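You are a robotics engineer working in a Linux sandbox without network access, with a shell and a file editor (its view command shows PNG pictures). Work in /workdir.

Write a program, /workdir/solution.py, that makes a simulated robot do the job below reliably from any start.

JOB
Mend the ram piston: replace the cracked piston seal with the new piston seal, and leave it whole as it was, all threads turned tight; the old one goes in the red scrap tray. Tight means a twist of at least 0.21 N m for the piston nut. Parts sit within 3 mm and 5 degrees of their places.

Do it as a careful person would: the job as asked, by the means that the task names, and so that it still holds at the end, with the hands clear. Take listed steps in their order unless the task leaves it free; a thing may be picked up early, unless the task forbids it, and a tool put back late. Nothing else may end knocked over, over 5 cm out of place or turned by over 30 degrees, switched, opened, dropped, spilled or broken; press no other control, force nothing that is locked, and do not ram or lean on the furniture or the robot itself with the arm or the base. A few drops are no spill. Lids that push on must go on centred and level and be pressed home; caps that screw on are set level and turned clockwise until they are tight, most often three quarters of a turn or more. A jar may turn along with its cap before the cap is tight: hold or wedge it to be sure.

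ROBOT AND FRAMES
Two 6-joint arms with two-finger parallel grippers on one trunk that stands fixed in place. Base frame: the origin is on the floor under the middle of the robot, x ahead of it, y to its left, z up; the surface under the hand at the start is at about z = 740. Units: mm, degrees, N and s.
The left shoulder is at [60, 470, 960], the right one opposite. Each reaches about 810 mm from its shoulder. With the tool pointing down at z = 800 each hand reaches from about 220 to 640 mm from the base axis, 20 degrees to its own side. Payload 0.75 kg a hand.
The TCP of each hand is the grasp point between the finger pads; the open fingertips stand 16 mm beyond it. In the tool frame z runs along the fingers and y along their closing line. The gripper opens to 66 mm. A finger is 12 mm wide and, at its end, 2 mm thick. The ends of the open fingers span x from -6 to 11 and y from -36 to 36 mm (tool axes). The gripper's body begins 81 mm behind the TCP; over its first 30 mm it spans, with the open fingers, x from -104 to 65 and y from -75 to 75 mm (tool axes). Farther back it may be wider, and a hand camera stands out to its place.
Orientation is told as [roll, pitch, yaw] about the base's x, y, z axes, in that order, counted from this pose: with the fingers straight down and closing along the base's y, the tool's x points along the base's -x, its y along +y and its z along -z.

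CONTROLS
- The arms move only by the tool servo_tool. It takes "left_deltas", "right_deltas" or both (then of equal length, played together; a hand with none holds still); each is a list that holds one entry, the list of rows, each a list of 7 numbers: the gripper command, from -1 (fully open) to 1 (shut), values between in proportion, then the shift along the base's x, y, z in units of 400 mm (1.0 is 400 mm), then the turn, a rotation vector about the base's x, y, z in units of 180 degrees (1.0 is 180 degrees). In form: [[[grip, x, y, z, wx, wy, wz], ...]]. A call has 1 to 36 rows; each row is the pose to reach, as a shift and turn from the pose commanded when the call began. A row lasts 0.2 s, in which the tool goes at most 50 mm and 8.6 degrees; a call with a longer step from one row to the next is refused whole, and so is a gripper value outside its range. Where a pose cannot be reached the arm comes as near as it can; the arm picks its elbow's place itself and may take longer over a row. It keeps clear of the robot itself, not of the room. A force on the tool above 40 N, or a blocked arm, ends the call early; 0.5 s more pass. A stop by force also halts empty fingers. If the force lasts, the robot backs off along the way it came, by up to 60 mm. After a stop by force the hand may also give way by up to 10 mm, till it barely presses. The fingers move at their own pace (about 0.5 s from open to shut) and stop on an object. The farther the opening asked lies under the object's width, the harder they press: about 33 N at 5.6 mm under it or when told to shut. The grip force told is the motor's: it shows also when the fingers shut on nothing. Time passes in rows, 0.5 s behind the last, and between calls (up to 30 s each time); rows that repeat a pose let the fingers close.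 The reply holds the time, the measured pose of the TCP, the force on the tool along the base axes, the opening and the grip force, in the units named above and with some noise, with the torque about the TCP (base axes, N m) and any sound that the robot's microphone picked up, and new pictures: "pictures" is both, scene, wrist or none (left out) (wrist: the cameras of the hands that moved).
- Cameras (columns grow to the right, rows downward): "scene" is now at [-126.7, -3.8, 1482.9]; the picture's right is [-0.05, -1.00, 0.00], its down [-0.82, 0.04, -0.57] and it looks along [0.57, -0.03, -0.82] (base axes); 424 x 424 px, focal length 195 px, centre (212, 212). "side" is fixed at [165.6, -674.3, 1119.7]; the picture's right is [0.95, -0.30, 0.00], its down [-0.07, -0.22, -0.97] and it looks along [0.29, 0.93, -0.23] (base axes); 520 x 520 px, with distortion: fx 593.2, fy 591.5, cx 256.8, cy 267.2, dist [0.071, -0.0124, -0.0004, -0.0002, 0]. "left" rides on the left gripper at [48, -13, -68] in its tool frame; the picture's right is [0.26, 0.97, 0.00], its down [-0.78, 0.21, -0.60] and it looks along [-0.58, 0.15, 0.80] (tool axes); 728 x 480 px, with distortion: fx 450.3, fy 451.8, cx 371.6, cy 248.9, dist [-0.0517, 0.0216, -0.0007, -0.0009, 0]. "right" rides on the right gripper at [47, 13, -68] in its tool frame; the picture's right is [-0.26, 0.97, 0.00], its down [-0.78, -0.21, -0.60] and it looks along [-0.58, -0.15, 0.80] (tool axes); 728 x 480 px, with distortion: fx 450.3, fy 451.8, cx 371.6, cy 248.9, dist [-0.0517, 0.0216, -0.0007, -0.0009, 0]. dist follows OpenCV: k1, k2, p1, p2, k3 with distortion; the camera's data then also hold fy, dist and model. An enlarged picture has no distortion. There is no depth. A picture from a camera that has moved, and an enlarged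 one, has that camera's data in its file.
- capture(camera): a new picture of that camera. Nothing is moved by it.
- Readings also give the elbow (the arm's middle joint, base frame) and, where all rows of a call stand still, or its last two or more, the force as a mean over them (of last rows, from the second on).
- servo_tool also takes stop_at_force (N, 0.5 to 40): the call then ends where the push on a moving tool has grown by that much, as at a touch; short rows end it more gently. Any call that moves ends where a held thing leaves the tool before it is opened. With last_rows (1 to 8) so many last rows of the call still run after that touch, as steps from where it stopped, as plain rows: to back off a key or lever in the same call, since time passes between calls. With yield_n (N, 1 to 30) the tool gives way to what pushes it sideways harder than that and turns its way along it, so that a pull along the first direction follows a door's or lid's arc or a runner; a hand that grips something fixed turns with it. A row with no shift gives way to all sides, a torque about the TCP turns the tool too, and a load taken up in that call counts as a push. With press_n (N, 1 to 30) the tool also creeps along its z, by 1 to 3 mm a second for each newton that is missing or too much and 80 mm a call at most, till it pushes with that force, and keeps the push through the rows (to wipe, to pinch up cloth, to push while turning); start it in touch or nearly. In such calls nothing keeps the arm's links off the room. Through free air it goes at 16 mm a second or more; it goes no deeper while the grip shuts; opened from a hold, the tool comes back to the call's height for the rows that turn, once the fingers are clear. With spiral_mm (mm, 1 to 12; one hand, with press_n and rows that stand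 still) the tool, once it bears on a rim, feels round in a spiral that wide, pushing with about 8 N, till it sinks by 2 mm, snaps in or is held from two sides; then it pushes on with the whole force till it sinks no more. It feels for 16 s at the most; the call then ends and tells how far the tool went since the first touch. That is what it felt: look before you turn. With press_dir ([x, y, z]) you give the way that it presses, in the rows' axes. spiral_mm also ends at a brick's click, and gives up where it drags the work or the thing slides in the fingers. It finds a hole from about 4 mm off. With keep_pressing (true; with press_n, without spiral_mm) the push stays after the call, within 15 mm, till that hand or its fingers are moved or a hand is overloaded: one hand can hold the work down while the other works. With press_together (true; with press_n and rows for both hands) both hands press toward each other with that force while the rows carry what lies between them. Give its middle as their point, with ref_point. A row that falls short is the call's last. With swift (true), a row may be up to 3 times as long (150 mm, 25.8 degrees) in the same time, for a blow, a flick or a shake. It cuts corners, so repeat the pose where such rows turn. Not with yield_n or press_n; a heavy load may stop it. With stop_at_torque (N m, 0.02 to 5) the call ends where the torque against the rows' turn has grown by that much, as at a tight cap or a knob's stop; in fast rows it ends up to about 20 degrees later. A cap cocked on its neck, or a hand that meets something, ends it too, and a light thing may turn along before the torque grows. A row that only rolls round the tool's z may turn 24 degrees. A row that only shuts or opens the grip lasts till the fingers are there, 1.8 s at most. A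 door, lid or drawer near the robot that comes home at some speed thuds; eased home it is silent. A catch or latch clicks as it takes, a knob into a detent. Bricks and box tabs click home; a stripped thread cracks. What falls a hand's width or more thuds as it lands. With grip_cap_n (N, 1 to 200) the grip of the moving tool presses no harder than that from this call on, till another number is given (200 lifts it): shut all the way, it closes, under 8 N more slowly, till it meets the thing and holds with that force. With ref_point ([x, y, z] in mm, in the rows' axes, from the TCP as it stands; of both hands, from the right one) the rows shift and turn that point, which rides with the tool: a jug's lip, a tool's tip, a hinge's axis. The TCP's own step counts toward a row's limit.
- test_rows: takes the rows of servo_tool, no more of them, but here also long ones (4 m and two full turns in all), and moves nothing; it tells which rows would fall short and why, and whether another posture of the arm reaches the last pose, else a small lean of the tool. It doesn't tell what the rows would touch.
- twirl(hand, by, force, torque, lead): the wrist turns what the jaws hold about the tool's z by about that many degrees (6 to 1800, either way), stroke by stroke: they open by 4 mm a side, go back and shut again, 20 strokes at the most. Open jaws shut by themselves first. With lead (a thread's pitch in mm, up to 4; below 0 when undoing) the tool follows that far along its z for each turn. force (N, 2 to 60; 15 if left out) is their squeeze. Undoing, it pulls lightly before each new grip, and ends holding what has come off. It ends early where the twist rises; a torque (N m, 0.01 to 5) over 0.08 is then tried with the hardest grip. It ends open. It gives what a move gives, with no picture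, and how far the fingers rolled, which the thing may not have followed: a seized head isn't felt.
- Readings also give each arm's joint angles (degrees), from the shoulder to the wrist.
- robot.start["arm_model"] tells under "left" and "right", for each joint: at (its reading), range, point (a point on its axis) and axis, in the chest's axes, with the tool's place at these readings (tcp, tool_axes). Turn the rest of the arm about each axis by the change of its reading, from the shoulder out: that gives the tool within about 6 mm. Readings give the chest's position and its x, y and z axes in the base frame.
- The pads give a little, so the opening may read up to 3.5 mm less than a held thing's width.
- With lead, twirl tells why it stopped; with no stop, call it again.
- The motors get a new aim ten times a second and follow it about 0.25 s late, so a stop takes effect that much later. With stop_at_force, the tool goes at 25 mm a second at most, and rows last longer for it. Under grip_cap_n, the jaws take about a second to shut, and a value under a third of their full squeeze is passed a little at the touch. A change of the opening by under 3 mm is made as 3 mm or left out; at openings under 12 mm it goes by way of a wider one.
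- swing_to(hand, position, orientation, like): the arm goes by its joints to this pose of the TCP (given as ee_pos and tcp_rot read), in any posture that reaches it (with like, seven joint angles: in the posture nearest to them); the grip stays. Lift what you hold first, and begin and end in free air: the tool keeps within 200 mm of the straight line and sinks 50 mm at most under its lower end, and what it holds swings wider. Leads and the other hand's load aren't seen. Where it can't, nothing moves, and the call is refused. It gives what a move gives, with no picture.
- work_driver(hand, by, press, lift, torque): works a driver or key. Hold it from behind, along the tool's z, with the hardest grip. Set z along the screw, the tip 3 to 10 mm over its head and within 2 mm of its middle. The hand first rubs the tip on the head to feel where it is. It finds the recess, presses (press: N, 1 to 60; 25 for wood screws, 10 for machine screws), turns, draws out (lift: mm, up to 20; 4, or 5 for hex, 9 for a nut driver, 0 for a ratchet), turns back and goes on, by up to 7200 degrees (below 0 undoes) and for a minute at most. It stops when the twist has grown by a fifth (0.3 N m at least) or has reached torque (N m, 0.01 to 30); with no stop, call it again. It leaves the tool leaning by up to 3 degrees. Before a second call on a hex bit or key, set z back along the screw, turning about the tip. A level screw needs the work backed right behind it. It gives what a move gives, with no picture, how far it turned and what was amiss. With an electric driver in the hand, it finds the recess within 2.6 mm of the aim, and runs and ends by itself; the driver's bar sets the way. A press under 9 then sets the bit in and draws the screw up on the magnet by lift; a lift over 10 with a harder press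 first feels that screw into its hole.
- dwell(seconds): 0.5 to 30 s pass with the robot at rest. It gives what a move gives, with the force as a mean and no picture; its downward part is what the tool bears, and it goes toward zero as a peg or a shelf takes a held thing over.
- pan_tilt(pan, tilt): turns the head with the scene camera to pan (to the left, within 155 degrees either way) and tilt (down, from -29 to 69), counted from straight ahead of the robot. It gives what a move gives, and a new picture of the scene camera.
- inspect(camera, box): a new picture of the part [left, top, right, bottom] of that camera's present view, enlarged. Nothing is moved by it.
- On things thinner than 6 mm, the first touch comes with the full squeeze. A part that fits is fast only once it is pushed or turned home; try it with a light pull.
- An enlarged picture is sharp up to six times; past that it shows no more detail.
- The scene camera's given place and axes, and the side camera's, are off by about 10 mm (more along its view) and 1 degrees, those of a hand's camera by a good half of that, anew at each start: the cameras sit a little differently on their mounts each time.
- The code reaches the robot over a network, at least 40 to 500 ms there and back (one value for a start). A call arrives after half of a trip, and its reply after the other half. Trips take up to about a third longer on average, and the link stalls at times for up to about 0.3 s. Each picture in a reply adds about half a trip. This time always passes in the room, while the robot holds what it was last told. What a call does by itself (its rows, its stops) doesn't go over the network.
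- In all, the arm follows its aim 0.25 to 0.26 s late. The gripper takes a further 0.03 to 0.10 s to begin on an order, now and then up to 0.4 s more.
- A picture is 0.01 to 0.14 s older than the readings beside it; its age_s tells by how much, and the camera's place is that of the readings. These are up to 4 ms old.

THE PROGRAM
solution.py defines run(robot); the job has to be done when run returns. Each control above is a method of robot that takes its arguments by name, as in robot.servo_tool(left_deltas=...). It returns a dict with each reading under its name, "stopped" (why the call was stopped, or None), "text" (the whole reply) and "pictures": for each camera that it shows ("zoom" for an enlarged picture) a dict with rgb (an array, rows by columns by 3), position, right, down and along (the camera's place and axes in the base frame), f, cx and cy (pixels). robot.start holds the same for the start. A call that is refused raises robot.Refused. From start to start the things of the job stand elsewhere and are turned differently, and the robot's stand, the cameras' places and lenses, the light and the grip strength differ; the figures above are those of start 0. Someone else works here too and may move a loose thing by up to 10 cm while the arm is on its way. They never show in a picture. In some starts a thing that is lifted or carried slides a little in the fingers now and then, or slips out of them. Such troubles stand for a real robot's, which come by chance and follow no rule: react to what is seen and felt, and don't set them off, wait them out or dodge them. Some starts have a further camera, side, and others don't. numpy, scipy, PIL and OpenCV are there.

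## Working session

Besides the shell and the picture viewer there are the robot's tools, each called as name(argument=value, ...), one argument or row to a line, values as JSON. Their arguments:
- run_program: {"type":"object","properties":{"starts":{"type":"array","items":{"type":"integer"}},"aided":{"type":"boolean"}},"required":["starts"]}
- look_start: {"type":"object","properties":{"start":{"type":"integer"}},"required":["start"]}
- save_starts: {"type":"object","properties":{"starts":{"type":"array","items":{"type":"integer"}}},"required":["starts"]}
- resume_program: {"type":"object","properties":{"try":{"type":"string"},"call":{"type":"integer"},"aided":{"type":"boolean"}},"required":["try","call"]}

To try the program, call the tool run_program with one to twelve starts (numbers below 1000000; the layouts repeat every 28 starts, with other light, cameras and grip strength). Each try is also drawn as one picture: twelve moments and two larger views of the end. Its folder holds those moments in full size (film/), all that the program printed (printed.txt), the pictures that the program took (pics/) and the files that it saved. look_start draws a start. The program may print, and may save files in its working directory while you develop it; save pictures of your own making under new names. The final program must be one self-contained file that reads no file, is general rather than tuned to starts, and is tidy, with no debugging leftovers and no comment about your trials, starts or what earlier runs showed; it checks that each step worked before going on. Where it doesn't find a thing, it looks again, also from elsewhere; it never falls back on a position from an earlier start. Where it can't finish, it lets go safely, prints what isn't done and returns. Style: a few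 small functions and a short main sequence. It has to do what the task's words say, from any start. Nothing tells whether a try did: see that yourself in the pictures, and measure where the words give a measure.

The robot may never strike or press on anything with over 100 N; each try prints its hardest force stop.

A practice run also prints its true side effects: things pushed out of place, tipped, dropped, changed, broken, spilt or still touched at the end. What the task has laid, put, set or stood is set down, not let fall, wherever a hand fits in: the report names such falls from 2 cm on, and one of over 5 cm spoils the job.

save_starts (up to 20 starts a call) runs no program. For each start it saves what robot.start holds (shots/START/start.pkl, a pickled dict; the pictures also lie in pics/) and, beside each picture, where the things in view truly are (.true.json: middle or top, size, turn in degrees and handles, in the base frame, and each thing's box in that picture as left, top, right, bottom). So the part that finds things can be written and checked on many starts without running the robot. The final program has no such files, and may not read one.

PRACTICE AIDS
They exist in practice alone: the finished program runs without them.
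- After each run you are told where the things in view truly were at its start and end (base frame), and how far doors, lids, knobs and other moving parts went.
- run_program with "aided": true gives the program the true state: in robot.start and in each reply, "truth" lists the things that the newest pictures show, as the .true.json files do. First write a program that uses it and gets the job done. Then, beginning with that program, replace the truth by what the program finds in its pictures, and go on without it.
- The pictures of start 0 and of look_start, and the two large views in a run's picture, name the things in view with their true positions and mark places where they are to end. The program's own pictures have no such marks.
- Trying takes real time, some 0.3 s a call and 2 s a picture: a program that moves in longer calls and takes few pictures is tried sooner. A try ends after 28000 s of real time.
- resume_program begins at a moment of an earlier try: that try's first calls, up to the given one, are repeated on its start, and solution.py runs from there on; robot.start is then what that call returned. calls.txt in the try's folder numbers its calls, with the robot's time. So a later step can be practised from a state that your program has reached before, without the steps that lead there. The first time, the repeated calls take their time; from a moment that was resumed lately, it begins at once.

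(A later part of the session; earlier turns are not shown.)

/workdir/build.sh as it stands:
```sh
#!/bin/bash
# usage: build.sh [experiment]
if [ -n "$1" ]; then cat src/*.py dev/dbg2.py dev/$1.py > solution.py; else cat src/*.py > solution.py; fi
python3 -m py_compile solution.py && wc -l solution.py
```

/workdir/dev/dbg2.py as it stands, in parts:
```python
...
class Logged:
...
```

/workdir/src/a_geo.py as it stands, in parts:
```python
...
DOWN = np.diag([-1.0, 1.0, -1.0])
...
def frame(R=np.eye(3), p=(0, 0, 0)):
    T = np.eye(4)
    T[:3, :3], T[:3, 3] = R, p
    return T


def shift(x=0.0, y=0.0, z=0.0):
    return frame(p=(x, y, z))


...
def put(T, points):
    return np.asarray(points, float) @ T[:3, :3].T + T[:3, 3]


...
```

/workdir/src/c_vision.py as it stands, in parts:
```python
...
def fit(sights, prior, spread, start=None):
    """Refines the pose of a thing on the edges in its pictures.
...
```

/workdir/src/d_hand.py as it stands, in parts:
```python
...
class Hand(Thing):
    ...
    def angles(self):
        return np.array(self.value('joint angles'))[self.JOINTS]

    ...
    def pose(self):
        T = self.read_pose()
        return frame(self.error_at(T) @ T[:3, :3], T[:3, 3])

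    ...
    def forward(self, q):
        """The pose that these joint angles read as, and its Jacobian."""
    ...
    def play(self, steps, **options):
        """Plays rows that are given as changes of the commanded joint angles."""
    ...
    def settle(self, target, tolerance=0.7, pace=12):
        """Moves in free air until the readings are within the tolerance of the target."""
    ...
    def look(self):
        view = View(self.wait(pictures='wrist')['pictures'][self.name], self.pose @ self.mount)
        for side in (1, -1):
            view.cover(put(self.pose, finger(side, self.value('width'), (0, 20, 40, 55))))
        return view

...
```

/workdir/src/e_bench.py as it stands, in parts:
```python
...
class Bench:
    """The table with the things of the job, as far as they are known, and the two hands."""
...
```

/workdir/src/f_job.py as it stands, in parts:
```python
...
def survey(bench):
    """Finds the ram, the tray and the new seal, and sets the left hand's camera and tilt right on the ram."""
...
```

View /tmp/m.png

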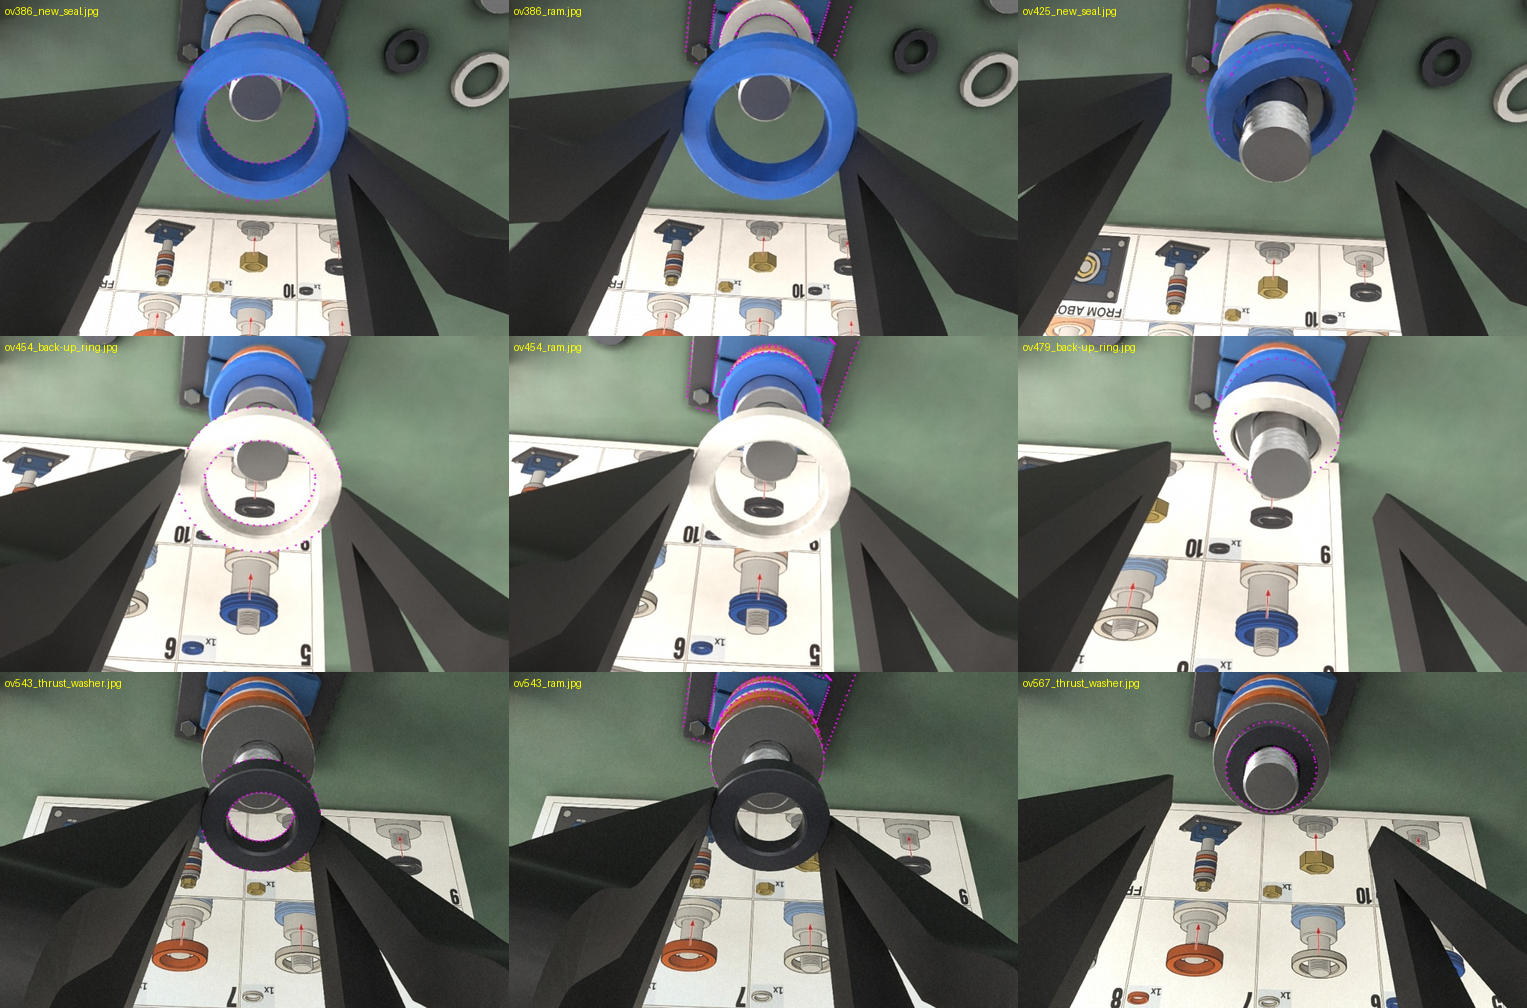

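```bash
cd /workdir && cat > dev/e30.py <<'E'

def run(robot):
    robot = Logged(robot); b = Bench(robot); survey(b); h = b.left; ram = b.ram
    np.set_printoptions(precision=2, suppress=True, linewidth=200)
    h.settle(shift(*ram.pose[:3, 3]) @ frame(DOWN, (-8, 0, 225)), 1.5)
    edges = ram.edges(); last = {}
    def meas(tag):
        v = h.look(); q, pose = fit([(v, edges)], ram.pose, [6, 6, 4, 2, 2, 2])
        top = put(pose, [0, 0, 176]); now = dict(p=h.pose[:3, 3], q=h.angles(), top=top)
        if last: print('%-22s' % tag, 'dp', now['p'] - last['p'], 'dq', now['q'] - last['q'], 'nut seen', top - put(ram.pose, [0, 0, 176]), 'q %.2f' % q)
        last.update(now)
    meas('')
    for j, amounts in ((4, (0.3, 0.3, -0.3, -0.15, -0.15, 0.6, -0.6, 0.1, -0.1)), (3, (0.3, 0.3, -0.3, -0.15, -0.15, 0.6, -0.6, 0.1, -0.1)), (1, (0.3, 0.3, 0.3, 0.3, 0.3, 0.3, -0.6, -0.6, -0.6, -0.6, 0.6, 0.6, 0.6))):
        for a in amounts:
            step = np.zeros(6); step[j] = a
            h.play([step, step]); meas('j%d %.2f' % (j, a))
    print(h.forward(h.angles())[1])
E
./build.sh e30
```

```text
1286 solution.py
```

run_program(
  starts=[26,1,7],
  aided=true,
)

```text
start 26: the program ran to its end; ended at 91 s after 87 calls; force stops 0; side effects: none; picture: runs/029_start26/film.png
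truly, at the start (base frame, mm): piston body middle [460.0, 130.0, 854.0], turned -90.0 degrees; guide ring middle [460.0, 130.0, 842.0], turned -90.0 degrees; back-up ring middle [460.0, 130.0, 850.0], turned -90.0 degrees; new piston seal middle [531.0, 7.0, 746.0], turned -136.0 degrees; back-up ring middle [460.0, 130.0, 869.0], turned -90.0 degrees; guide ring middle [460.0, 130.0, 878.0], turned -90.0 degrees; piston end plate middle [460.0, 130.0, 888.0], turned -90.0 degrees; thrust washer middle [460.0, 130.0, 898.0], turned -90.0 degrees; piston nut middle [460.0, 130.0, 909.0], turned -90.0 degrees; cracked piston seal middle [460.0, 130.0, 860.0], turned -90.0 degrees; scrap top [460.0, -155.0, 744.0], turned -90.0 degrees; red scrap tray middle [460.0, -155.0, 757.0], turned -90.0 degrees
truly, at the end (base frame, mm): piston body middle [460.0, 130.0, 854.0], turned -90.0 degrees; guide ring middle [460.0, 130.0, 842.0], turned -90.0 degrees; back-up ring middle [460.0, 130.0, 850.0], turned -90.0 degrees; new piston seal middle [531.0, 7.0, 746.0], turned -136.0 degrees; back-up ring middle [460.0, 130.0, 869.0], turned -90.0 degrees; guide ring middle [460.0, 130.0, 878.0], turned -90.0 degrees; piston end plate middle [460.0, 130.0, 888.0], turned -90.0 degrees; thrust washer middle [460.0, 130.0, 898.0], turned -90.0 degrees; piston nut middle [460.0, 130.0, 909.0], turned -90.0 degrees; cracked piston seal middle [460.0, 130.0, 860.0], turned -90.0 degrees; scrap top [460.0, -155.0, 744.0], turned -90.0 degrees; red scrap tray middle [460.0, -155.0, 757.0], turned -90.0 degrees; leaflet middle [782.0, 139.0, 873.0], turned -81.0 degrees
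  0.   0.   0.2 -0.1  0. ] nut seen [-0.23  0.38  0.19] q 0.75
j3 -0.30               dp [ 0.4 -0.3  0.2] dq [ 0.   0.   0.   0.  -0.2  0. ] nut seen [-0.35  0.24  0.57] q 0.78
j3 -0.15               dp [ 1.1  0.5 -0.1] dq [ 0.   0.   0.  -0.3 -0.2  0. ] nut seen [-0.56  0.35  0.61] q 0.78
j3 -0.15               dp [-0.1  0.1 -0.1] dq [0. 0. 0. 0. 0. 0.] nut seen [-0.57  0.37  0.54] q 0.77
j3 0.60                dp [-1.1 -0.8  0.4] dq [0.  0.  0.1 0.4 0.1 0. ] nut seen [-0.24  0.42  0.47] q 0.73
j3 -0.60               dp [ 1.   0.4 -1.8] dq [ 0.  -0.1  0.3 -0.3 -0.4  0. ] nut seen [-0.15  0.17  0.15] q 0.78
j3 0.10                dp [-0.1  0.2  0. ] dq [0. 0. 0. 0. 0. 0.] nut seen [-0.33  0.18  0.54] q 0.77
j3 -0.10               dp [0.  0.1 0. ] dq [0.  0.  0.1 0.  0.  0. ] nut seen [-0.19  0.16  0.39] q 0.78
j1 0.30                dp [-1.1  1.6  0.7] dq [ 0.   0.  -0.1 -0.1  0.5  0. ] nut seen [-0.33  0.55  0.07] q 0.74
j1 0.30                dp [ 1.5 -1.1  0.2] dq [ 0.   0.   0.   0.  -0.5  0. ] nut seen [-0.29  0.39  0.73] q 0.78
j1 0.30                dp [-0.1 -0.1 -0.3] dq [0. 0. 0. 0. 0. 0.] nut seen [-0.28  0.32  0.64] q 0.79
j1 0.30                dp [-0.7  0.6 -1.7] dq [0.  0.1 0.  0.  0.3 0. ] nut seen [-0.31  0.23  0.31] q 0.80
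j1 0.30                dp [ 0.1  0.1 -3.5] dq [ 0.   0.4  0.  -0.1  0.   0. ] nut seen [-0.14  0.31 -0.03] q 0.75
j1 0.30                dp [ 0.1 -0.1 -3. ] dq [ 0.   0.4  0.   0.  -0.1  0. ] nut seen [-0.34  0.24  0.5 ] q 0.77
j1 -0.60               dp [0.  0.1 0.1] dq [0.  0.  0.  0.  0.1 0. ] nut seen [-0.12  0.37  0.13] q 0.72
j1 -0.60               dp [ 0.7 -0.5  0.2] dq [ 0.  -0.1  0.   0.  -0.3  0. ] nut seen [ 0.08  0.48 -0.03] q 0.72
j1 -0.60               dp [-1.4  1.1  1.4] dq [ 0.  -0.1  0.   0.   0.5  0. ] nut seen [-0.18  0.53  0.33] q 0.75
j1 -0.60               dp [ 1.3 -0.8  7.3] dq [ 0.  -0.8  0.   0.  -0.4  0. ] nut seen [-0.06  0.29  0.54] q 0.77
j1 0.60                dp [-0.1  0.1  0.1] dq [0.  0.  0.  0.  0.1 0. ] nut seen [-0.04  0.32  0.7 ] q 0.78
j1 0.60                dp [-0.9  0.4 -0.3] dq [0.  0.  0.  0.  0.2 0. ] nut seen [-0.21  0.46  0.4 ] q 0.78
j1 0.60                dp [ 0.8 -1.2 -0.6] dq [ 0.   0.   0.1  0.1 -0.5  0. ] nut seen [-0.21  0.09  0.47] q 0.79
[[-5.95  0.11 -2.78 -2.25 -2.66 -0.  ]
 [-6.8  -0.09  2.35 -2.66  2.25  0.  ]
 [-0.   -9.04 -5.28  0.14 -0.04 -0.  ]
 [ 0.    0.65  0.65 -0.76  0.65  0.02]
 [ 0.    0.76  0.76  0.65  0.76  0.04]
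 [-1.    0.   -0.    0.03 -0.04  1.  ]]

start 1: the program ran to its end; ended at 134 s after 88 calls; force stops 0; side effects: none; picture: runs/029_start1/film.png
truly, at the start (base frame, mm): piston body middle [460.0, 280.0, 854.0], turned -90.0 degrees; guide ring middle [460.0, 280.0, 842.0], turned -90.0 degrees; back-up ring middle [460.0, 280.0, 850.0], turned -90.0 degrees; new piston seal middle [420.0, 549.0, 746.0], turned -23.0 degrees; back-up ring middle [460.0, 280.0, 869.0], turned -90.0 degrees; guide ring middle [460.0, 280.0, 878.0], turned -90.0 degrees; piston end plate middle [460.0, 280.0, 888.0], turned -90.0 degrees; thrust washer middle [460.0, 280.0, 898.0], turned -90.0 degrees; piston nut middle [460.0, 280.0, 909.0], turned -90.0 degrees; cracked piston seal middle [460.0, 280.0, 860.0], turned -90.0 degrees; scrap top [460.0, -5.0, 744.0], turned -90.0 degrees
truly, at the end (base frame, mm): piston body middle [460.0, 280.0, 854.0], turned -90.0 degrees; guide ring middle [460.0, 280.0, 842.0], turned -90.0 degrees; back-up ring middle [460.0, 280.0, 850.0], turned -90.0 degrees; new piston seal middle [420.0, 549.0, 746.0], turned -23.0 degrees; back-up ring middle [460.0, 280.0, 869.0], turned -90.0 degrees; guide ring middle [460.0, 280.0, 878.0], turned -90.0 degrees; piston end plate middle [460.0, 280.0, 888.0], turned -90.0 degrees; thrust washer middle [460.0, 280.0, 898.0], turned -90.0 degrees; piston nut middle [460.0, 280.0, 909.0], turned -90.0 degrees; cracked piston seal middle [460.0, 280.0, 860.0], turned -90.0 degrees; scrap top [460.0, -5.0, 744.0], turned -90.0 degrees; leaflet middle [657.0, 317.0, 873.0], turned -78.0 degrees; red scrap tray middle [460.0, -5.0, 757.0], turned -90.0 degrees
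en [ 0.12 -0.18  0.31] q 0.78
j3 -0.30               dp [-0.1  0.   0.1] dq [ 0.  -0.1  0.1  0.   0.   0. ] nut seen [ 0.11 -0.17  0.3 ] q 0.76
j3 -0.15               dp [0.  0.1 0. ] dq [0. 0. 0. 0. 0. 0.] nut seen [ 0.11 -0.16  0.31] q 0.79
j3 -0.15               dp [-0.1  0.1  0.1] dq [0. 0. 0. 0. 0. 0.] nut seen [ 0.11 -0.07  0.13] q 0.79
j3 0.60                dp [ 0.1 -0.1 -0.4] dq [ 0.   0.   0.1  0.  -0.2  0. ] nut seen [ 0.16 -0.19  0.25] q 0.78
j3 -0.60               dp [-1.5  1.4  0.3] dq [ 0.   0.   0.  -0.2  0.6  0. ] nut seen [ 0.11 -0.06  0.11] q 0.78
j3 0.10                dp [ 0.3 -0.1  0.3] dq [ 0.   0.  -0.1  0.   0.   0. ] nut seen [ 0.01 -0.11  0.22] q 0.76
j3 -0.10               dp [-0.2 -0.2  0. ] dq [ 0.  -0.1  0.   0.   0.   0. ] nut seen [-0.27 -0.15  0.04] q 0.80
j1 0.30                dp [ 0.8 -0.5  0.2] dq [ 0.   0.1  0.   0.  -0.2  0. ] nut seen [-0.18 -0.32  0.36] q 0.79
j1 0.30                dp [-0.6  0.4 -1.3] dq [ 0.   0.1 -0.1  0.   0.2  0. ] nut seen [-0.26 -0.19  0.45] q 0.78
j1 0.30                dp [ 0.9 -0.5 -0.6] dq [ 0.   0.1  0.   0.  -0.2  0. ] nut seen [-0.05 -0.31  0.47] q 0.78
j1 0.30                dp [ 0.2  0.1 -2.7] dq [ 0.   0.4  0.   0.  -0.1  0. ] nut seen [ 0.01 -0.13  0.31] q 0.80
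j1 0.30                dp [ 0.3 -0.1 -2.3] dq [0.  0.3 0.  0.  0.  0. ] nut seen [ 0.06 -0.15  0.42] q 0.78
j1 0.30                dp [ 0.1 -0.2 -2.3] dq [ 0.   0.3  0.   0.  -0.1  0. ] nut seen [ 0.19  0.04 -0.15] q 0.78
j1 -0.60               dp [-0.5  0.3 -0.1] dq [0.  0.  0.1 0.  0.1 0. ] nut seen [ 0.12  0.03 -0.16] q 0.77
j1 -0.60               dp [-0.5  0.6  0.4] dq [ 0.   0.   0.  -0.1  0.2  0. ] nut seen [ 0.07 -0.16  0.2 ] q 0.78
j1 -0.60               dp [ 0.  -0.4  4. ] dq [ 0.  -0.6 -0.1  0.1  0.   0. ] nut seen [-0.19 -0.31  0.42] q 0.80
j1 -0.60               dp [-0.2  0.8  2.6] dq [ 0.  -0.2 -0.1 -0.1  0.3  0. ] nut seen [ 0.11 -0.04  0.25] q 0.77
j1 0.60                dp [ 1.8 -0.8 -0.4] dq [ 0.  -0.1  0.1  0.  -0.7  0. ] nut seen [ 0.13 -0.05  0.04] q 0.79
j1 0.60                dp [-0.4  0.7  0.2] dq [ 0.   0.   0.1 -0.2  0.1  0. ] nut seen [ 0.03 -0.13  0.44] q 0.79
j1 0.60                dp [-0.2 -0.5 -1.1] dq [0.  0.1 0.  0.1 0.1 0. ] nut seen [ 0.18 -0.23  0.36] q 0.78
[[-3.3   0.03 -4.24 -1.44 -3.16 -0.  ]
 [-6.79 -0.01  2.02 -3.07  1.48  0.  ]
 [-0.   -7.55 -5.08  0.07  0.02 -0.  ]
 [ 0.    0.43  0.43 -0.88  0.42  0.01]
 [ 0.    0.9   0.9   0.42  0.91  0.02]
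 [-1.    0.   -0.    0.23 -0.02  1.  ]]

start 7: the program ran to its end; ended at 91 s after 86 calls; force stops 0; side effects: none; picture: runs/029_start7/film.png
truly, at the start (base frame, mm): piston body middle [460.0, 230.0, 854.0], turned -90.0 degrees; guide ring middle [460.0, 230.0, 842.0], turned -90.0 degrees; back-up ring middle [460.0, 230.0, 850.0], turned -90.0 degrees; new piston seal middle [327.0, 173.0, 746.0], turned 61.0 degrees; back-up ring middle [460.0, 230.0, 869.0], turned -90.0 degrees; guide ring middle [460.0, 230.0, 878.0], turned -90.0 degrees; piston end plate middle [460.0, 230.0, 888.0], turned -90.0 degrees; thrust washer middle [460.0, 230.0, 898.0], turned -90.0 degrees; piston nut middle [460.0, 230.0, 909.0], turned -90.0 degrees; cracked piston seal middle [460.0, 230.0, 860.0], turned -90.0 degrees; scrap top [460.0, -55.0, 744.0], turned -90.0 degrees
truly, at the end (base frame, mm): piston body middle [460.0, 230.0, 854.0], turned -90.0 degrees; guide ring middle [460.0, 230.0, 842.0], turned -90.0 degrees; back-up ring middle [460.0, 230.0, 850.0], turned -90.0 degrees; new piston seal middle [327.0, 173.0, 746.0], turned 61.0 degrees; back-up ring middle [460.0, 230.0, 869.0], turned -90.0 degrees; guide ring middle [460.0, 230.0, 878.0], turned -90.0 degrees; piston end plate middle [460.0, 230.0, 888.0], turned -90.0 degrees; thrust washer middle [460.0, 230.0, 898.0], turned -90.0 degrees; piston nut middle [460.0, 230.0, 909.0], turned -90.0 degrees; cracked piston seal middle [460.0, 230.0, 860.0], turned -90.0 degrees; scrap top [460.0, -55.0, 744.0], turned -90.0 degrees; leaflet middle [659.0, 110.0, 873.0], turned -81.0 degrees; red scrap tray middle [460.0, -55.0, 757.0], turned -90.0 degrees
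-0.1  0.5  0.1  0. ] nut seen [-0.38  0.21  0.69] q 0.75
j3 -0.30               dp [ 0.8  0.8 -0.1] dq [ 0.   0.   0.  -0.3 -0.1  0. ] nut seen [-0.32  0.4   0.4 ] q 0.77
j3 -0.15               dp [0.  0.1 0. ] dq [ 0.   0.   0.   0.  -0.1  0. ] nut seen [-0.32  0.45  0.4 ] q 0.76
j3 -0.15               dp [-0.1  0.   0. ] dq [0. 0. 0. 0. 0. 0.] nut seen [-0.42  0.39  0.45] q 0.76
j3 0.60                dp [ 0.2 -0.1  0. ] dq [ 0.   0.   0.1  0.  -0.1  0. ] nut seen [-0.38  0.42  0.52] q 0.77
j3 -0.60               dp [-0.1  0.1 -0.1] dq [0. 0. 0. 0. 0. 0.] nut seen [-0.35  0.48  0.43] q 0.76
j3 0.10                dp [ 0.   0.  -0.1] dq [0. 0. 0. 0. 0. 0.] nut seen [-0.33  0.4   0.42] q 0.76
j3 -0.10               dp [-0.1  1.3 -0.1] dq [ 0.   0.   0.1 -0.3  0.3  0. ] nut seen [-0.06  0.26  0.52] q 0.78
j1 0.30                dp [ 0.2 -0.2 -0.1] dq [ 0.   0.   0.   0.  -0.1  0. ] nut seen [-0.22  0.26  0.45] q 0.76
j1 0.30                dp [-0.4  0.3 -0.9] dq [ 0.   0.1 -0.1  0.   0.2  0. ] nut seen [-0.04  0.27  0.59] q 0.78
j1 0.30                dp [ 0.7 -0.5 -0.9] dq [ 0.   0.1  0.1  0.  -0.3  0. ] nut seen [-0.14  0.28  0.57] q 0.76
j1 0.30                dp [ 0.2 -0.1 -1.5] dq [ 0.   0.1  0.1  0.  -0.2  0. ] nut seen [-0.02  0.22  0.63] q 0.77
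j1 0.30                dp [-1.4  0.9 -4.9] dq [0.  0.7 0.  0.  0.5 0. ] nut seen [-0.07  0.29  1.  ] q 0.77
j1 0.30                dp [ 0.5 -0.6 -1.6] dq [ 0.   0.2  0.   0.  -0.3  0. ] nut seen [-0.25  0.14  0.76] q 0.77
j1 -0.60               dp [-0.4  0.3  0. ] dq [0.  0.  0.  0.  0.2 0. ] nut seen [-0.25  0.24  0.8 ] q 0.78
j1 -0.60               dp [ 0.  -0.1  0.2] dq [ 0.   0.  -0.1  0.   0.   0. ] nut seen [-0.35  0.2   0.7 ] q 0.77
j1 -0.60               dp [ 0.3 -0.2  4.8] dq [ 0.  -0.7  0.1  0.  -0.2  0. ] nut seen [-0.38  0.28  0.47] q 0.78
j1 -0.60               dp [0.3 0.  4.8] dq [ 0.1 -0.6  0.   0.  -0.1  0. ] nut seen [-0.25  0.41  0.46] q 0.78
j1 0.60                dp [-0.8  0.2  0.2] dq [0.  0.  0.  0.  0.2 0. ] nut seen [-0.34  0.23  0.55] q 0.77
j1 0.60                dp [ 0.3 -0.1 -0.1] dq [0. 0. 0. 0. 0. 0.] nut seen [-0.3   0.2   0.62] q 0.77
j1 0.60                dp [ 0.7 -0.4 -3.2] dq [ 0.   0.3  0.2  0.  -0.5  0. ] nut seen [-0.35  0.17  0.7 ] q 0.76
[[-4.12  0.02 -3.78 -1.74 -3.01 -0.  ]
 [-6.85 -0.01  2.23 -2.99  1.76  0.  ]
 [-0.   -7.99 -4.99  0.07  0.16  0.  ]
 [ 0.    0.51  0.51 -0.85  0.5   0.05]
 [ 0.    0.86  0.86  0.5   0.86 -0.01]
 [-1.    0.    0.    0.17 -0.02  1.  ]]
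```

```bash
cd /workdir && wc -l src/*.py && cat src/a_geo.py src/b_things.py
```

```text
  161 src/a_geo.py
   99 src/b_things.py
  120 src/c_vision.py
  231 src/d_hand.py
  152 src/e_bench.py
  433 src/f_job.py
 1196 total
"""Replaces the cracked seal of the ram piston.

The left hand takes the stack off the rod and lays it out on the mat. It holds the piston down while the right hand
draws the seal off the hub and scraps it, then builds the stack up again with the new seal and tightens the nut.
Lengths are in mm, angles in degrees, and poses are 4 x 4 matrices in the base frame.
"""
import cv2
import numpy as np
from numpy.linalg import inv, norm
from scipy.spatial.transform import Rotation


class Mishap(Exception):
    """A move went wrong; the step can be tried again."""


class Unfinished(Exception):
    """A step of the job can't be done."""


# ---------------------------------------------------------------- geometry

DOWN = np.diag([-1.0, 1.0, -1.0])


def turn(vector):
    return Rotation.from_rotvec(vector, degrees=True).as_matrix()


def turn_of(R):
    return Rotation.from_matrix(R).as_rotvec(degrees=True)


def frame(R=np.eye(3), p=(0, 0, 0)):
    T = np.eye(4)
    T[:3, :3], T[:3, 3] = R, p
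    return T


def shift(x=0.0, y=0.0, z=0.0):
    return frame(p=(x, y, z))


def spin(angle):
    return frame(turn([0, 0, angle]))


def twist(x):
    return frame(turn(x[3:]), x[:3])


def put(T, points):
    return np.asarray(points, float) @ T[:3, :3].T + T[:3, 3]


def unit(v):
    return v / (norm(v, axis=-1, keepdims=True) + 1e-9)


def heading(v):
    return np.degrees(np.arctan2(v[1], v[0]))


def upright(T):
    return shift(*T[:3, 3]) @ spin(heading(T[:3, 0]))


def tilt_of(T):
    return np.degrees(np.arccos(min(1.0, abs(T[2, 2]))))


def difference(A, B):
    """The shift and the rotation vector that lead from pose A to pose B."""
    return np.r_[B[:3, 3] - A[:3, 3], turn_of(B[:3, :3] @ A[:3, :3].T)]


def between(A, B, share):
    way = difference(A, B) * share
    return frame(turn(way[3:]) @ A[:3, :3], A[:3, 3] + way[:3])


def grid(*axes):
    return np.stack(np.meshgrid(*axes, indexing='ij'), -1).reshape(-1, len(axes)).astype(float)


def polygon(radius, sides=48):
    angles = np.arange(sides) * 2 * np.pi / sides
    return radius * np.c_[np.cos(angles), np.sin(angles)]


def rectangle(a, b):
    return np.array([[a, b], [-a, b], [-a, -b], [a, -b]], float)


def at_height(outline, z):
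    return np.c_[outline, np.full(len(outline), z)]


# A solid is an upright prism: (outline, foot, top).

def moved(solids, T):
    return [(outline @ T[:2, :2].T + T[:2, 3], foot + T[2, 3], top + T[2, 3]) for outline, foot, top in solids]


def corners(solids):
    return np.vstack([at_height(outline, z) for outline, *ends in solids for z in ends])


def depths(points, solid):
    """How far the points lie under each face of a solid."""
    outline, foot, top = solid
    sides = unit((np.roll(outline, -1, 0) - outline)[:, ::-1] * [1, -1])
    return np.c_[(sides * outline).sum(1) - points[:, :2] @ sides.T, top - points[:, 2], points[:, 2] - foot]


def gap(points, solids):
    return min(-depths(points, solid).min(1).max() for solid in solids)


def hidden(points, eye, solids):
    """Which points lie behind one of the solids, seen from the eye."""
    result = np.zeros(len(points), bool)
    for solid in solids:
        depth = depths(points, solid) - 0.15
        rate = depth - depths(eye[None], solid) + 0.15 + 1e-9
        enter = np.where(rate < 0, depth / rate, 0).max(1).clip(0)
        result |= enter < np.where(rate > 0, depth / rate, 1).min(1).clip(None, 1)
    return result


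# An array of edges has a row for each point: the point, then its tangent.

def rim(outline, z):
    if len(outline) > 6:
        return np.c_[at_height(outline, z), at_height(unit(outline[:, ::-1] * [-1, 1]), 0)]
    sides, shares = np.roll(outline, -1, 0) - outline, np.linspace(0.08, 0.92, 24 if len(outline) == 4 else 7)
    points = (outline[:, None] + shares[:, None] * sides[:, None]).reshape(-1, 2)
    return np.c_[at_height(points, z), at_height(np.repeat(unit(sides), len(shares), 0), 0)]


def facing(edges, eye):
    return ((eye[:2] - edges[:, :2]) * edges[:, 4:2:-1] * [1, -1]).sum(1) > 0


def outline_edges(solid, eye):
    """The edges of a solid that stand out when it is seen from the eye."""
    outline, foot, top = solid
    upper, lower = rim(outline, top), rim(outline, foot)
    bearing = outline @ [-eye[1], eye[0]] / ((eye[:2] - outline) @ eye[:2])
    flanks = [[*outline[i], z, 0, 0, 1] for i in (bearing.argmin(), bearing.argmax())
              for z in np.arange(foot + 1.5, top - 1, 2.5)]
    return np.vstack([upper[(facing(upper, eye) != (eye[2] > top)) | (len(outline) <= 6)],
                      lower[facing(lower, eye) != (eye[2] < foot)], *flanks])


def bore_edges(radius, foot, top, eye):
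    """The near edge of a bore's mouth, and what shows of its far end."""
    mouth, end = rim(polygon(radius), top), rim(polygon(radius), foot)
    sight = end[:, :2] + (eye[:2] - end[:, :2]) * (top - foot) / (eye[2] - foot)
    return np.r_[mouth[facing(mouth, eye)], end[norm(sight, axis=1) < radius - 0.2]]


# ---------------------------------------------------------------- the things of the job

# Tones are (brightness, red over green, blue over green) in log units, counted from the mat's.
MAT, RED, BLUE, ORANGE = (0, 0, 0), (-0.65, 2.55, 0.1), (-0.1, -0.6, 1.25), (-0.2, 1.4, -0.75)
BRASS, WHITE, STEEL = (-0.2, 0.5, -0.7), (0.55, 0.35, 0.25), (0.2, 0.3, 0.35)
GREY, BLACK = (-0.4, 0.4, 0.2), (-0.8, 0.3, 0.4)

TABLE_HEIGHT = 740
ROD_TOP, HUB_TOP = 173.5, 142.5
ROD_BORE, HUB_BORE = 10.4, 17.35
NUT_HOME, NUT_TORQUE = 162.5, 0.5


class Thing:
    """A rigid thing whose place is told from the thing (or hand) that carries it.

    marks pairs tones with the points that show them. seat is the height of its foot on the ram, and tip the
    height of the fingertips over its foot when it is gripped, with the jaws that width apart.
    """

    def __init__(self, name, solids=(), marks=(), bore=0.0, seat=0.0, width=0.0, tip=3.5):
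        self.name, self.solids, self.marks, self.bore = name, list(solids), list(marks), bore
        self.seat, self.width, self.tip = seat, width, tip
        self.base, self.place, self.load = None, np.eye(4), []

    @property
    def pose(self):
        return self.base.pose @ self.place if self.base else self.place

    def height_over(self, other):
        return self.pose[2, 3] - other.pose[2, 3]

    def put_on(self, base, pose):
        if self.base:
            self.base.load.remove(self)
        base.load.append(self)
        self.base, self.place = base, inv(base.pose) @ pose

    def shape(self, without=None):
        """Its solids, with those of all that it carries."""
        return self.solids + [solid for thing in self.load if thing is not without
                              for solid in moved(thing.shape(without), thing.place)]

    def edges(self):
        """A function that gives the edges that are seen from an eye point."""
        solids = self.shape()
        screens = moved(self.base.shape(without=self), inv(upright(self.place))) if self.base else []
        screens = [solid for solid in screens if norm(solid[0].mean(0)) < 160]

        def seen_from(eye):
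            edges = np.vstack([outline_edges(solid, eye) for solid in solids])
            edges = edges[~hidden(edges[:, :3], eye, solids)]
            if self.bore and eye[2] > self.solids[-1][2] + 20:
                edges = np.r_[edges, bore_edges(self.bore, self.solids[0][1] + 0.3, self.solids[-1][2] - 0.3, eye)]
            return edges[~hidden(edges[:, :3], eye, screens)]

        return seen_from


def disc(radius, foot, top, sides=48):
    """A turned part as a solid, without its chamfers."""
    chamfer = 0.5 if sides > 6 else 0.2
    return polygon(radius, sides), foot + chamfer, top - chamfer


def circle(radius, z):
    return at_height(polygon(radius, 16), z)


def band(radius, z, half_angle=45):
    """Points on the side of a ring that is turned to the robot."""
    angles = np.radians(np.linspace(-half_angle, half_angle, 11))
    return at_height(-radius * np.c_[np.cos(angles), np.sin(angles)], z)


def ring(name, tone, radius, height, bore, seat, sides=48):
    face = radius * np.cos(np.pi / sides)
    marks = [(tone, circle((face + bore) / 2, height)), (MAT, circle(radius + height + 4, 0))]
    return Thing(name, [disc(radius, 0, height, sides)], marks, bore, seat, 2 * face - 1)


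def make_ram():
    solids = [(rectangle(52, 62), 0, 7.5), (rectangle(27.1, 38.1), 10.5, 43.3), disc(15, 43, 85), disc(10, 84, ROD_TOP)]
    marks = [(ORANGE, band(25, 101.5)), (ORANGE, band(25, 137.5)), (BRASS, circle(13, 176.5)), (MAT, band(95, 0))]
    return Thing('ram', solids, marks)


def make_piston():
    """The piston body with the guide ring and the back-up ring that stay on it."""
    solids = [disc(24, 0, 12), disc(25, 12, 22), disc(24.5, 22, 29), disc(17, 28.5, 58)]
    marks = [(ORANGE, band(25, 17)), (WHITE, band(24.5, 25.5)), (STEEL, circle(13.5, 58)), (MAT, band(36, 0))]
    return Thing('piston body', solids, marks, ROD_BORE, seat=84.5, width=33, tip=44)


def make_tray():
    marks = [(RED, grid(range(-54, 55, 9), range(-68, 69, 8), [22]))]
    return Thing('scrap tray', [(rectangle(55, 70), 0, 35)], marks)
```

```bash
cd /workdir && cat src/c_vision.py
```

```text
# ---------------------------------------------------------------- pictures

MAT_POINTS = grid(np.arange(240, 660, 4), np.arange(-300, 640, 4), [TABLE_HEIGHT])


class View:
    """A picture, with the pose of its camera and the part of it that nothing in the hand covers."""

    def __init__(self, picture, pose=None):
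        self.rgb = picture['rgb']
        self.size = np.array(self.rgb.shape[1::-1])
        axes = np.array([picture['right'], picture['down'], picture['along']]).T
        self.pose = frame(turn(turn_of(axes)), picture['position']) if pose is None else pose
        self.focal = np.array([picture['f'], picture.get('fy', picture['f'])])
        self.centre = np.array([picture['cx'], picture['cy']]) - 0.5
        self.dist = np.array(picture.get('dist', np.zeros(5)), float)
        r, g, b = np.log(cv2.GaussianBlur(self.rgb.astype(np.float32), (0, 0), 0.7) + 14).transpose(2, 0, 1)
        self.tones = np.dstack([(r + g + b) / 3, 2 * (r - g), 2 * (b - g)])
        self.free = np.ones(self.rgb.shape[:2], np.float32)

    def project(self, points):
        """Pixels of points that are given in the camera's axes."""
        x, y = np.moveaxis(points[..., :2] / np.maximum(points[..., 2:], 1), -1, 0)
        k1, k2, p1, p2, k3 = self.dist
        r = np.minimum(x * x + y * y, 2)
        gain = 1 + r * (k1 + r * (k2 + r * k3))
        return np.stack([x * gain + 2 * p1 * x * y + p2 * (r + 2 * x * x),
                         y * gain + 2 * p2 * x * y + p1 * (r + 2 * y * y)], -1) * self.focal + self.centre

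    def pixels(self, points):
        return self.project(put(inv(self.pose), points))

    def sample(self, image, pixels):
        """Values of an image at an array (m, n, 2) of pixels; zero outside it."""
        return cv2.remap(image, pixels.astype(np.float32), None, cv2.INTER_LINEAR)

    def sees(self, pixels):
        inside = ((pixels > 3) & (pixels < self.size - 4)).all(-1)
        return inside & (self.sample(self.free, pixels[None])[0] > 0.5)

    def cover(self, points):
        """Leaves out the part of the picture that lies behind these points."""
        hull = cv2.convexHull(self.pixels(points).clip(-3000, 3000).astype(np.int32))
        cv2.fillConvexPoly(self.free, hull, 0)
        cv2.polylines(self.free, [hull], True, 0, 7)

    def likeness(self, tone):
        """For each pixel, from 0 to 1, how much it looks like the tone."""
        tones = self.tones[::4, ::4].reshape(-1, 3)
        green = tones[(tones[:, 1] < -0.08) & (tones[:, 2] < -0.12) & (tones[:, 1:].sum(1) < -0.45)]
        mat = np.median(green if len(green) else tones, 0)
        spread = 0.13 + 0.27 * norm(tone[1:])
        return np.exp(-np.square((self.tones - mat - tone) / [0.55, spread, spread]).sum(2)).astype(np.float32)

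    def search(self, marks, places):
        """The place at which the marks match the picture best, and how well: from 0 to 1, and 0.2 where unseen."""
        score = np.ones(len(places))
        for tone, points in marks:
            pixels = self.pixels(places[:, None] + points)
            score *= 0.2 + self.sample((self.likeness(tone) - 0.2) * self.free, pixels).mean(1)
        return places[score.argmax()], abs(score.max()) ** (1 / len(marks))

    def find_edges(self, points, tangents, reach):
        """For model edge points in camera axes: the nearby picture edges, their normals and weights."""
        at = self.project(points)
        along = unit(self.project(points + 0.2 * tangents) - at)
        normal = along[:, ::-1] * [-1, 1]
        s = np.arange(-reach - 1.5, reach + 1.6, 0.5)
        line = at[:, None] + s[:, None] * normal[:, None]
        tones = sum(self.sample(self.tones, (line + k * along[:, None]).clip(0, self.size - 1.01))
                    for k in (-1.5, 0, 1.5)) / 3
        step, s = norm(tones[:, 4:] - tones[:, :-4], axis=2), s[3:-3]
        before, mid, after = step[:, :-2], step[:, 1:-1], step[:, 2:]
        score = ((mid >= before) & (mid > after)) * mid / (mid + 0.25) * np.exp(-(s / reach) ** 2)
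        best = np.arange(len(at)), score.argmax(1)
        fine = 0.25 * (before - after)[best] / np.minimum((before + after - 2 * mid)[best], -1e-6)
        weight = (score[best] > 0) * np.clip((mid[best] - 0.04) / 0.15, 0, 1)
        return at + (s[best[1]] + fine.clip(-0.5, 0.5))[:, None] * normal, normal, weight


def fit(sights, prior, spread, start=None):
    """Refines the pose of a thing on the edges in its pictures.

    sights holds pairs of a view and a function that gives the thing's edges as seen from an eye point.
    spread is how far the pose may be off the prior, along and about the thing's axes.
    Returns the share of edge points that were found in place, and the pose.
    """
    pose, stiffness = prior if start is None else start, np.diag(1 / np.square(spread))
    for reach in (14, 10, 8, 6, 4, 3, 2, 2):
        misses, slopes, weights = [], [], []
        for view, seen_from in sights:
            to_camera = inv(view.pose) @ pose
            edges = seen_from(inv(to_camera)[:3, 3])
            if len(edges):
                edges = edges[view.sees(view.project(put(to_camera, edges[:, :3])))]
            if len(edges) < 20:
                return 0.0, pose
            at, normal, weight = view.find_edges(put(to_camera, edges[:, :3]), edges[:, 3:] @ to_camera[:3, :3].T, reach)
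            miss, *nudged = [((view.project(put(to_camera @ twist(x), edges[:, :3])) - at) * normal).sum(1)
                             for x in np.r_[np.zeros((1, 6)), np.eye(6) / 100]]
            misses.append(miss), slopes.append((nudged - miss).T * 100), weights.append(weight)
        miss, slope, weight = map(np.concatenate, (misses, slopes, weights))
        x, off = np.zeros(6), difference(np.eye(4), inv(prior) @ pose)
        for _ in range(12):
            trust = slope.T * weight / (1 + ((miss + slope @ x) * 4 / reach) ** 2) / max(reach, 3)
            x = -np.linalg.solve(trust @ slope + stiffness, trust @ miss + stiffness @ off)
        pose = pose @ twist(x)
    return float(np.mean((np.abs(miss + slope @ x) < 1) & (weight > 0.2))), pose


def best_fit(view, thing, guesses, spread):
    """The best of the fits that begin at these poses; a very good one ends the search."""
    best, edges = (0.0, guesses[0]), thing.edges()
    for guess in guesses:
        best = max(best, fit([(view, edges)], guess, spread), key=lambda result: result[0])
        if best[0] > 0.8:
            break
    return best
```

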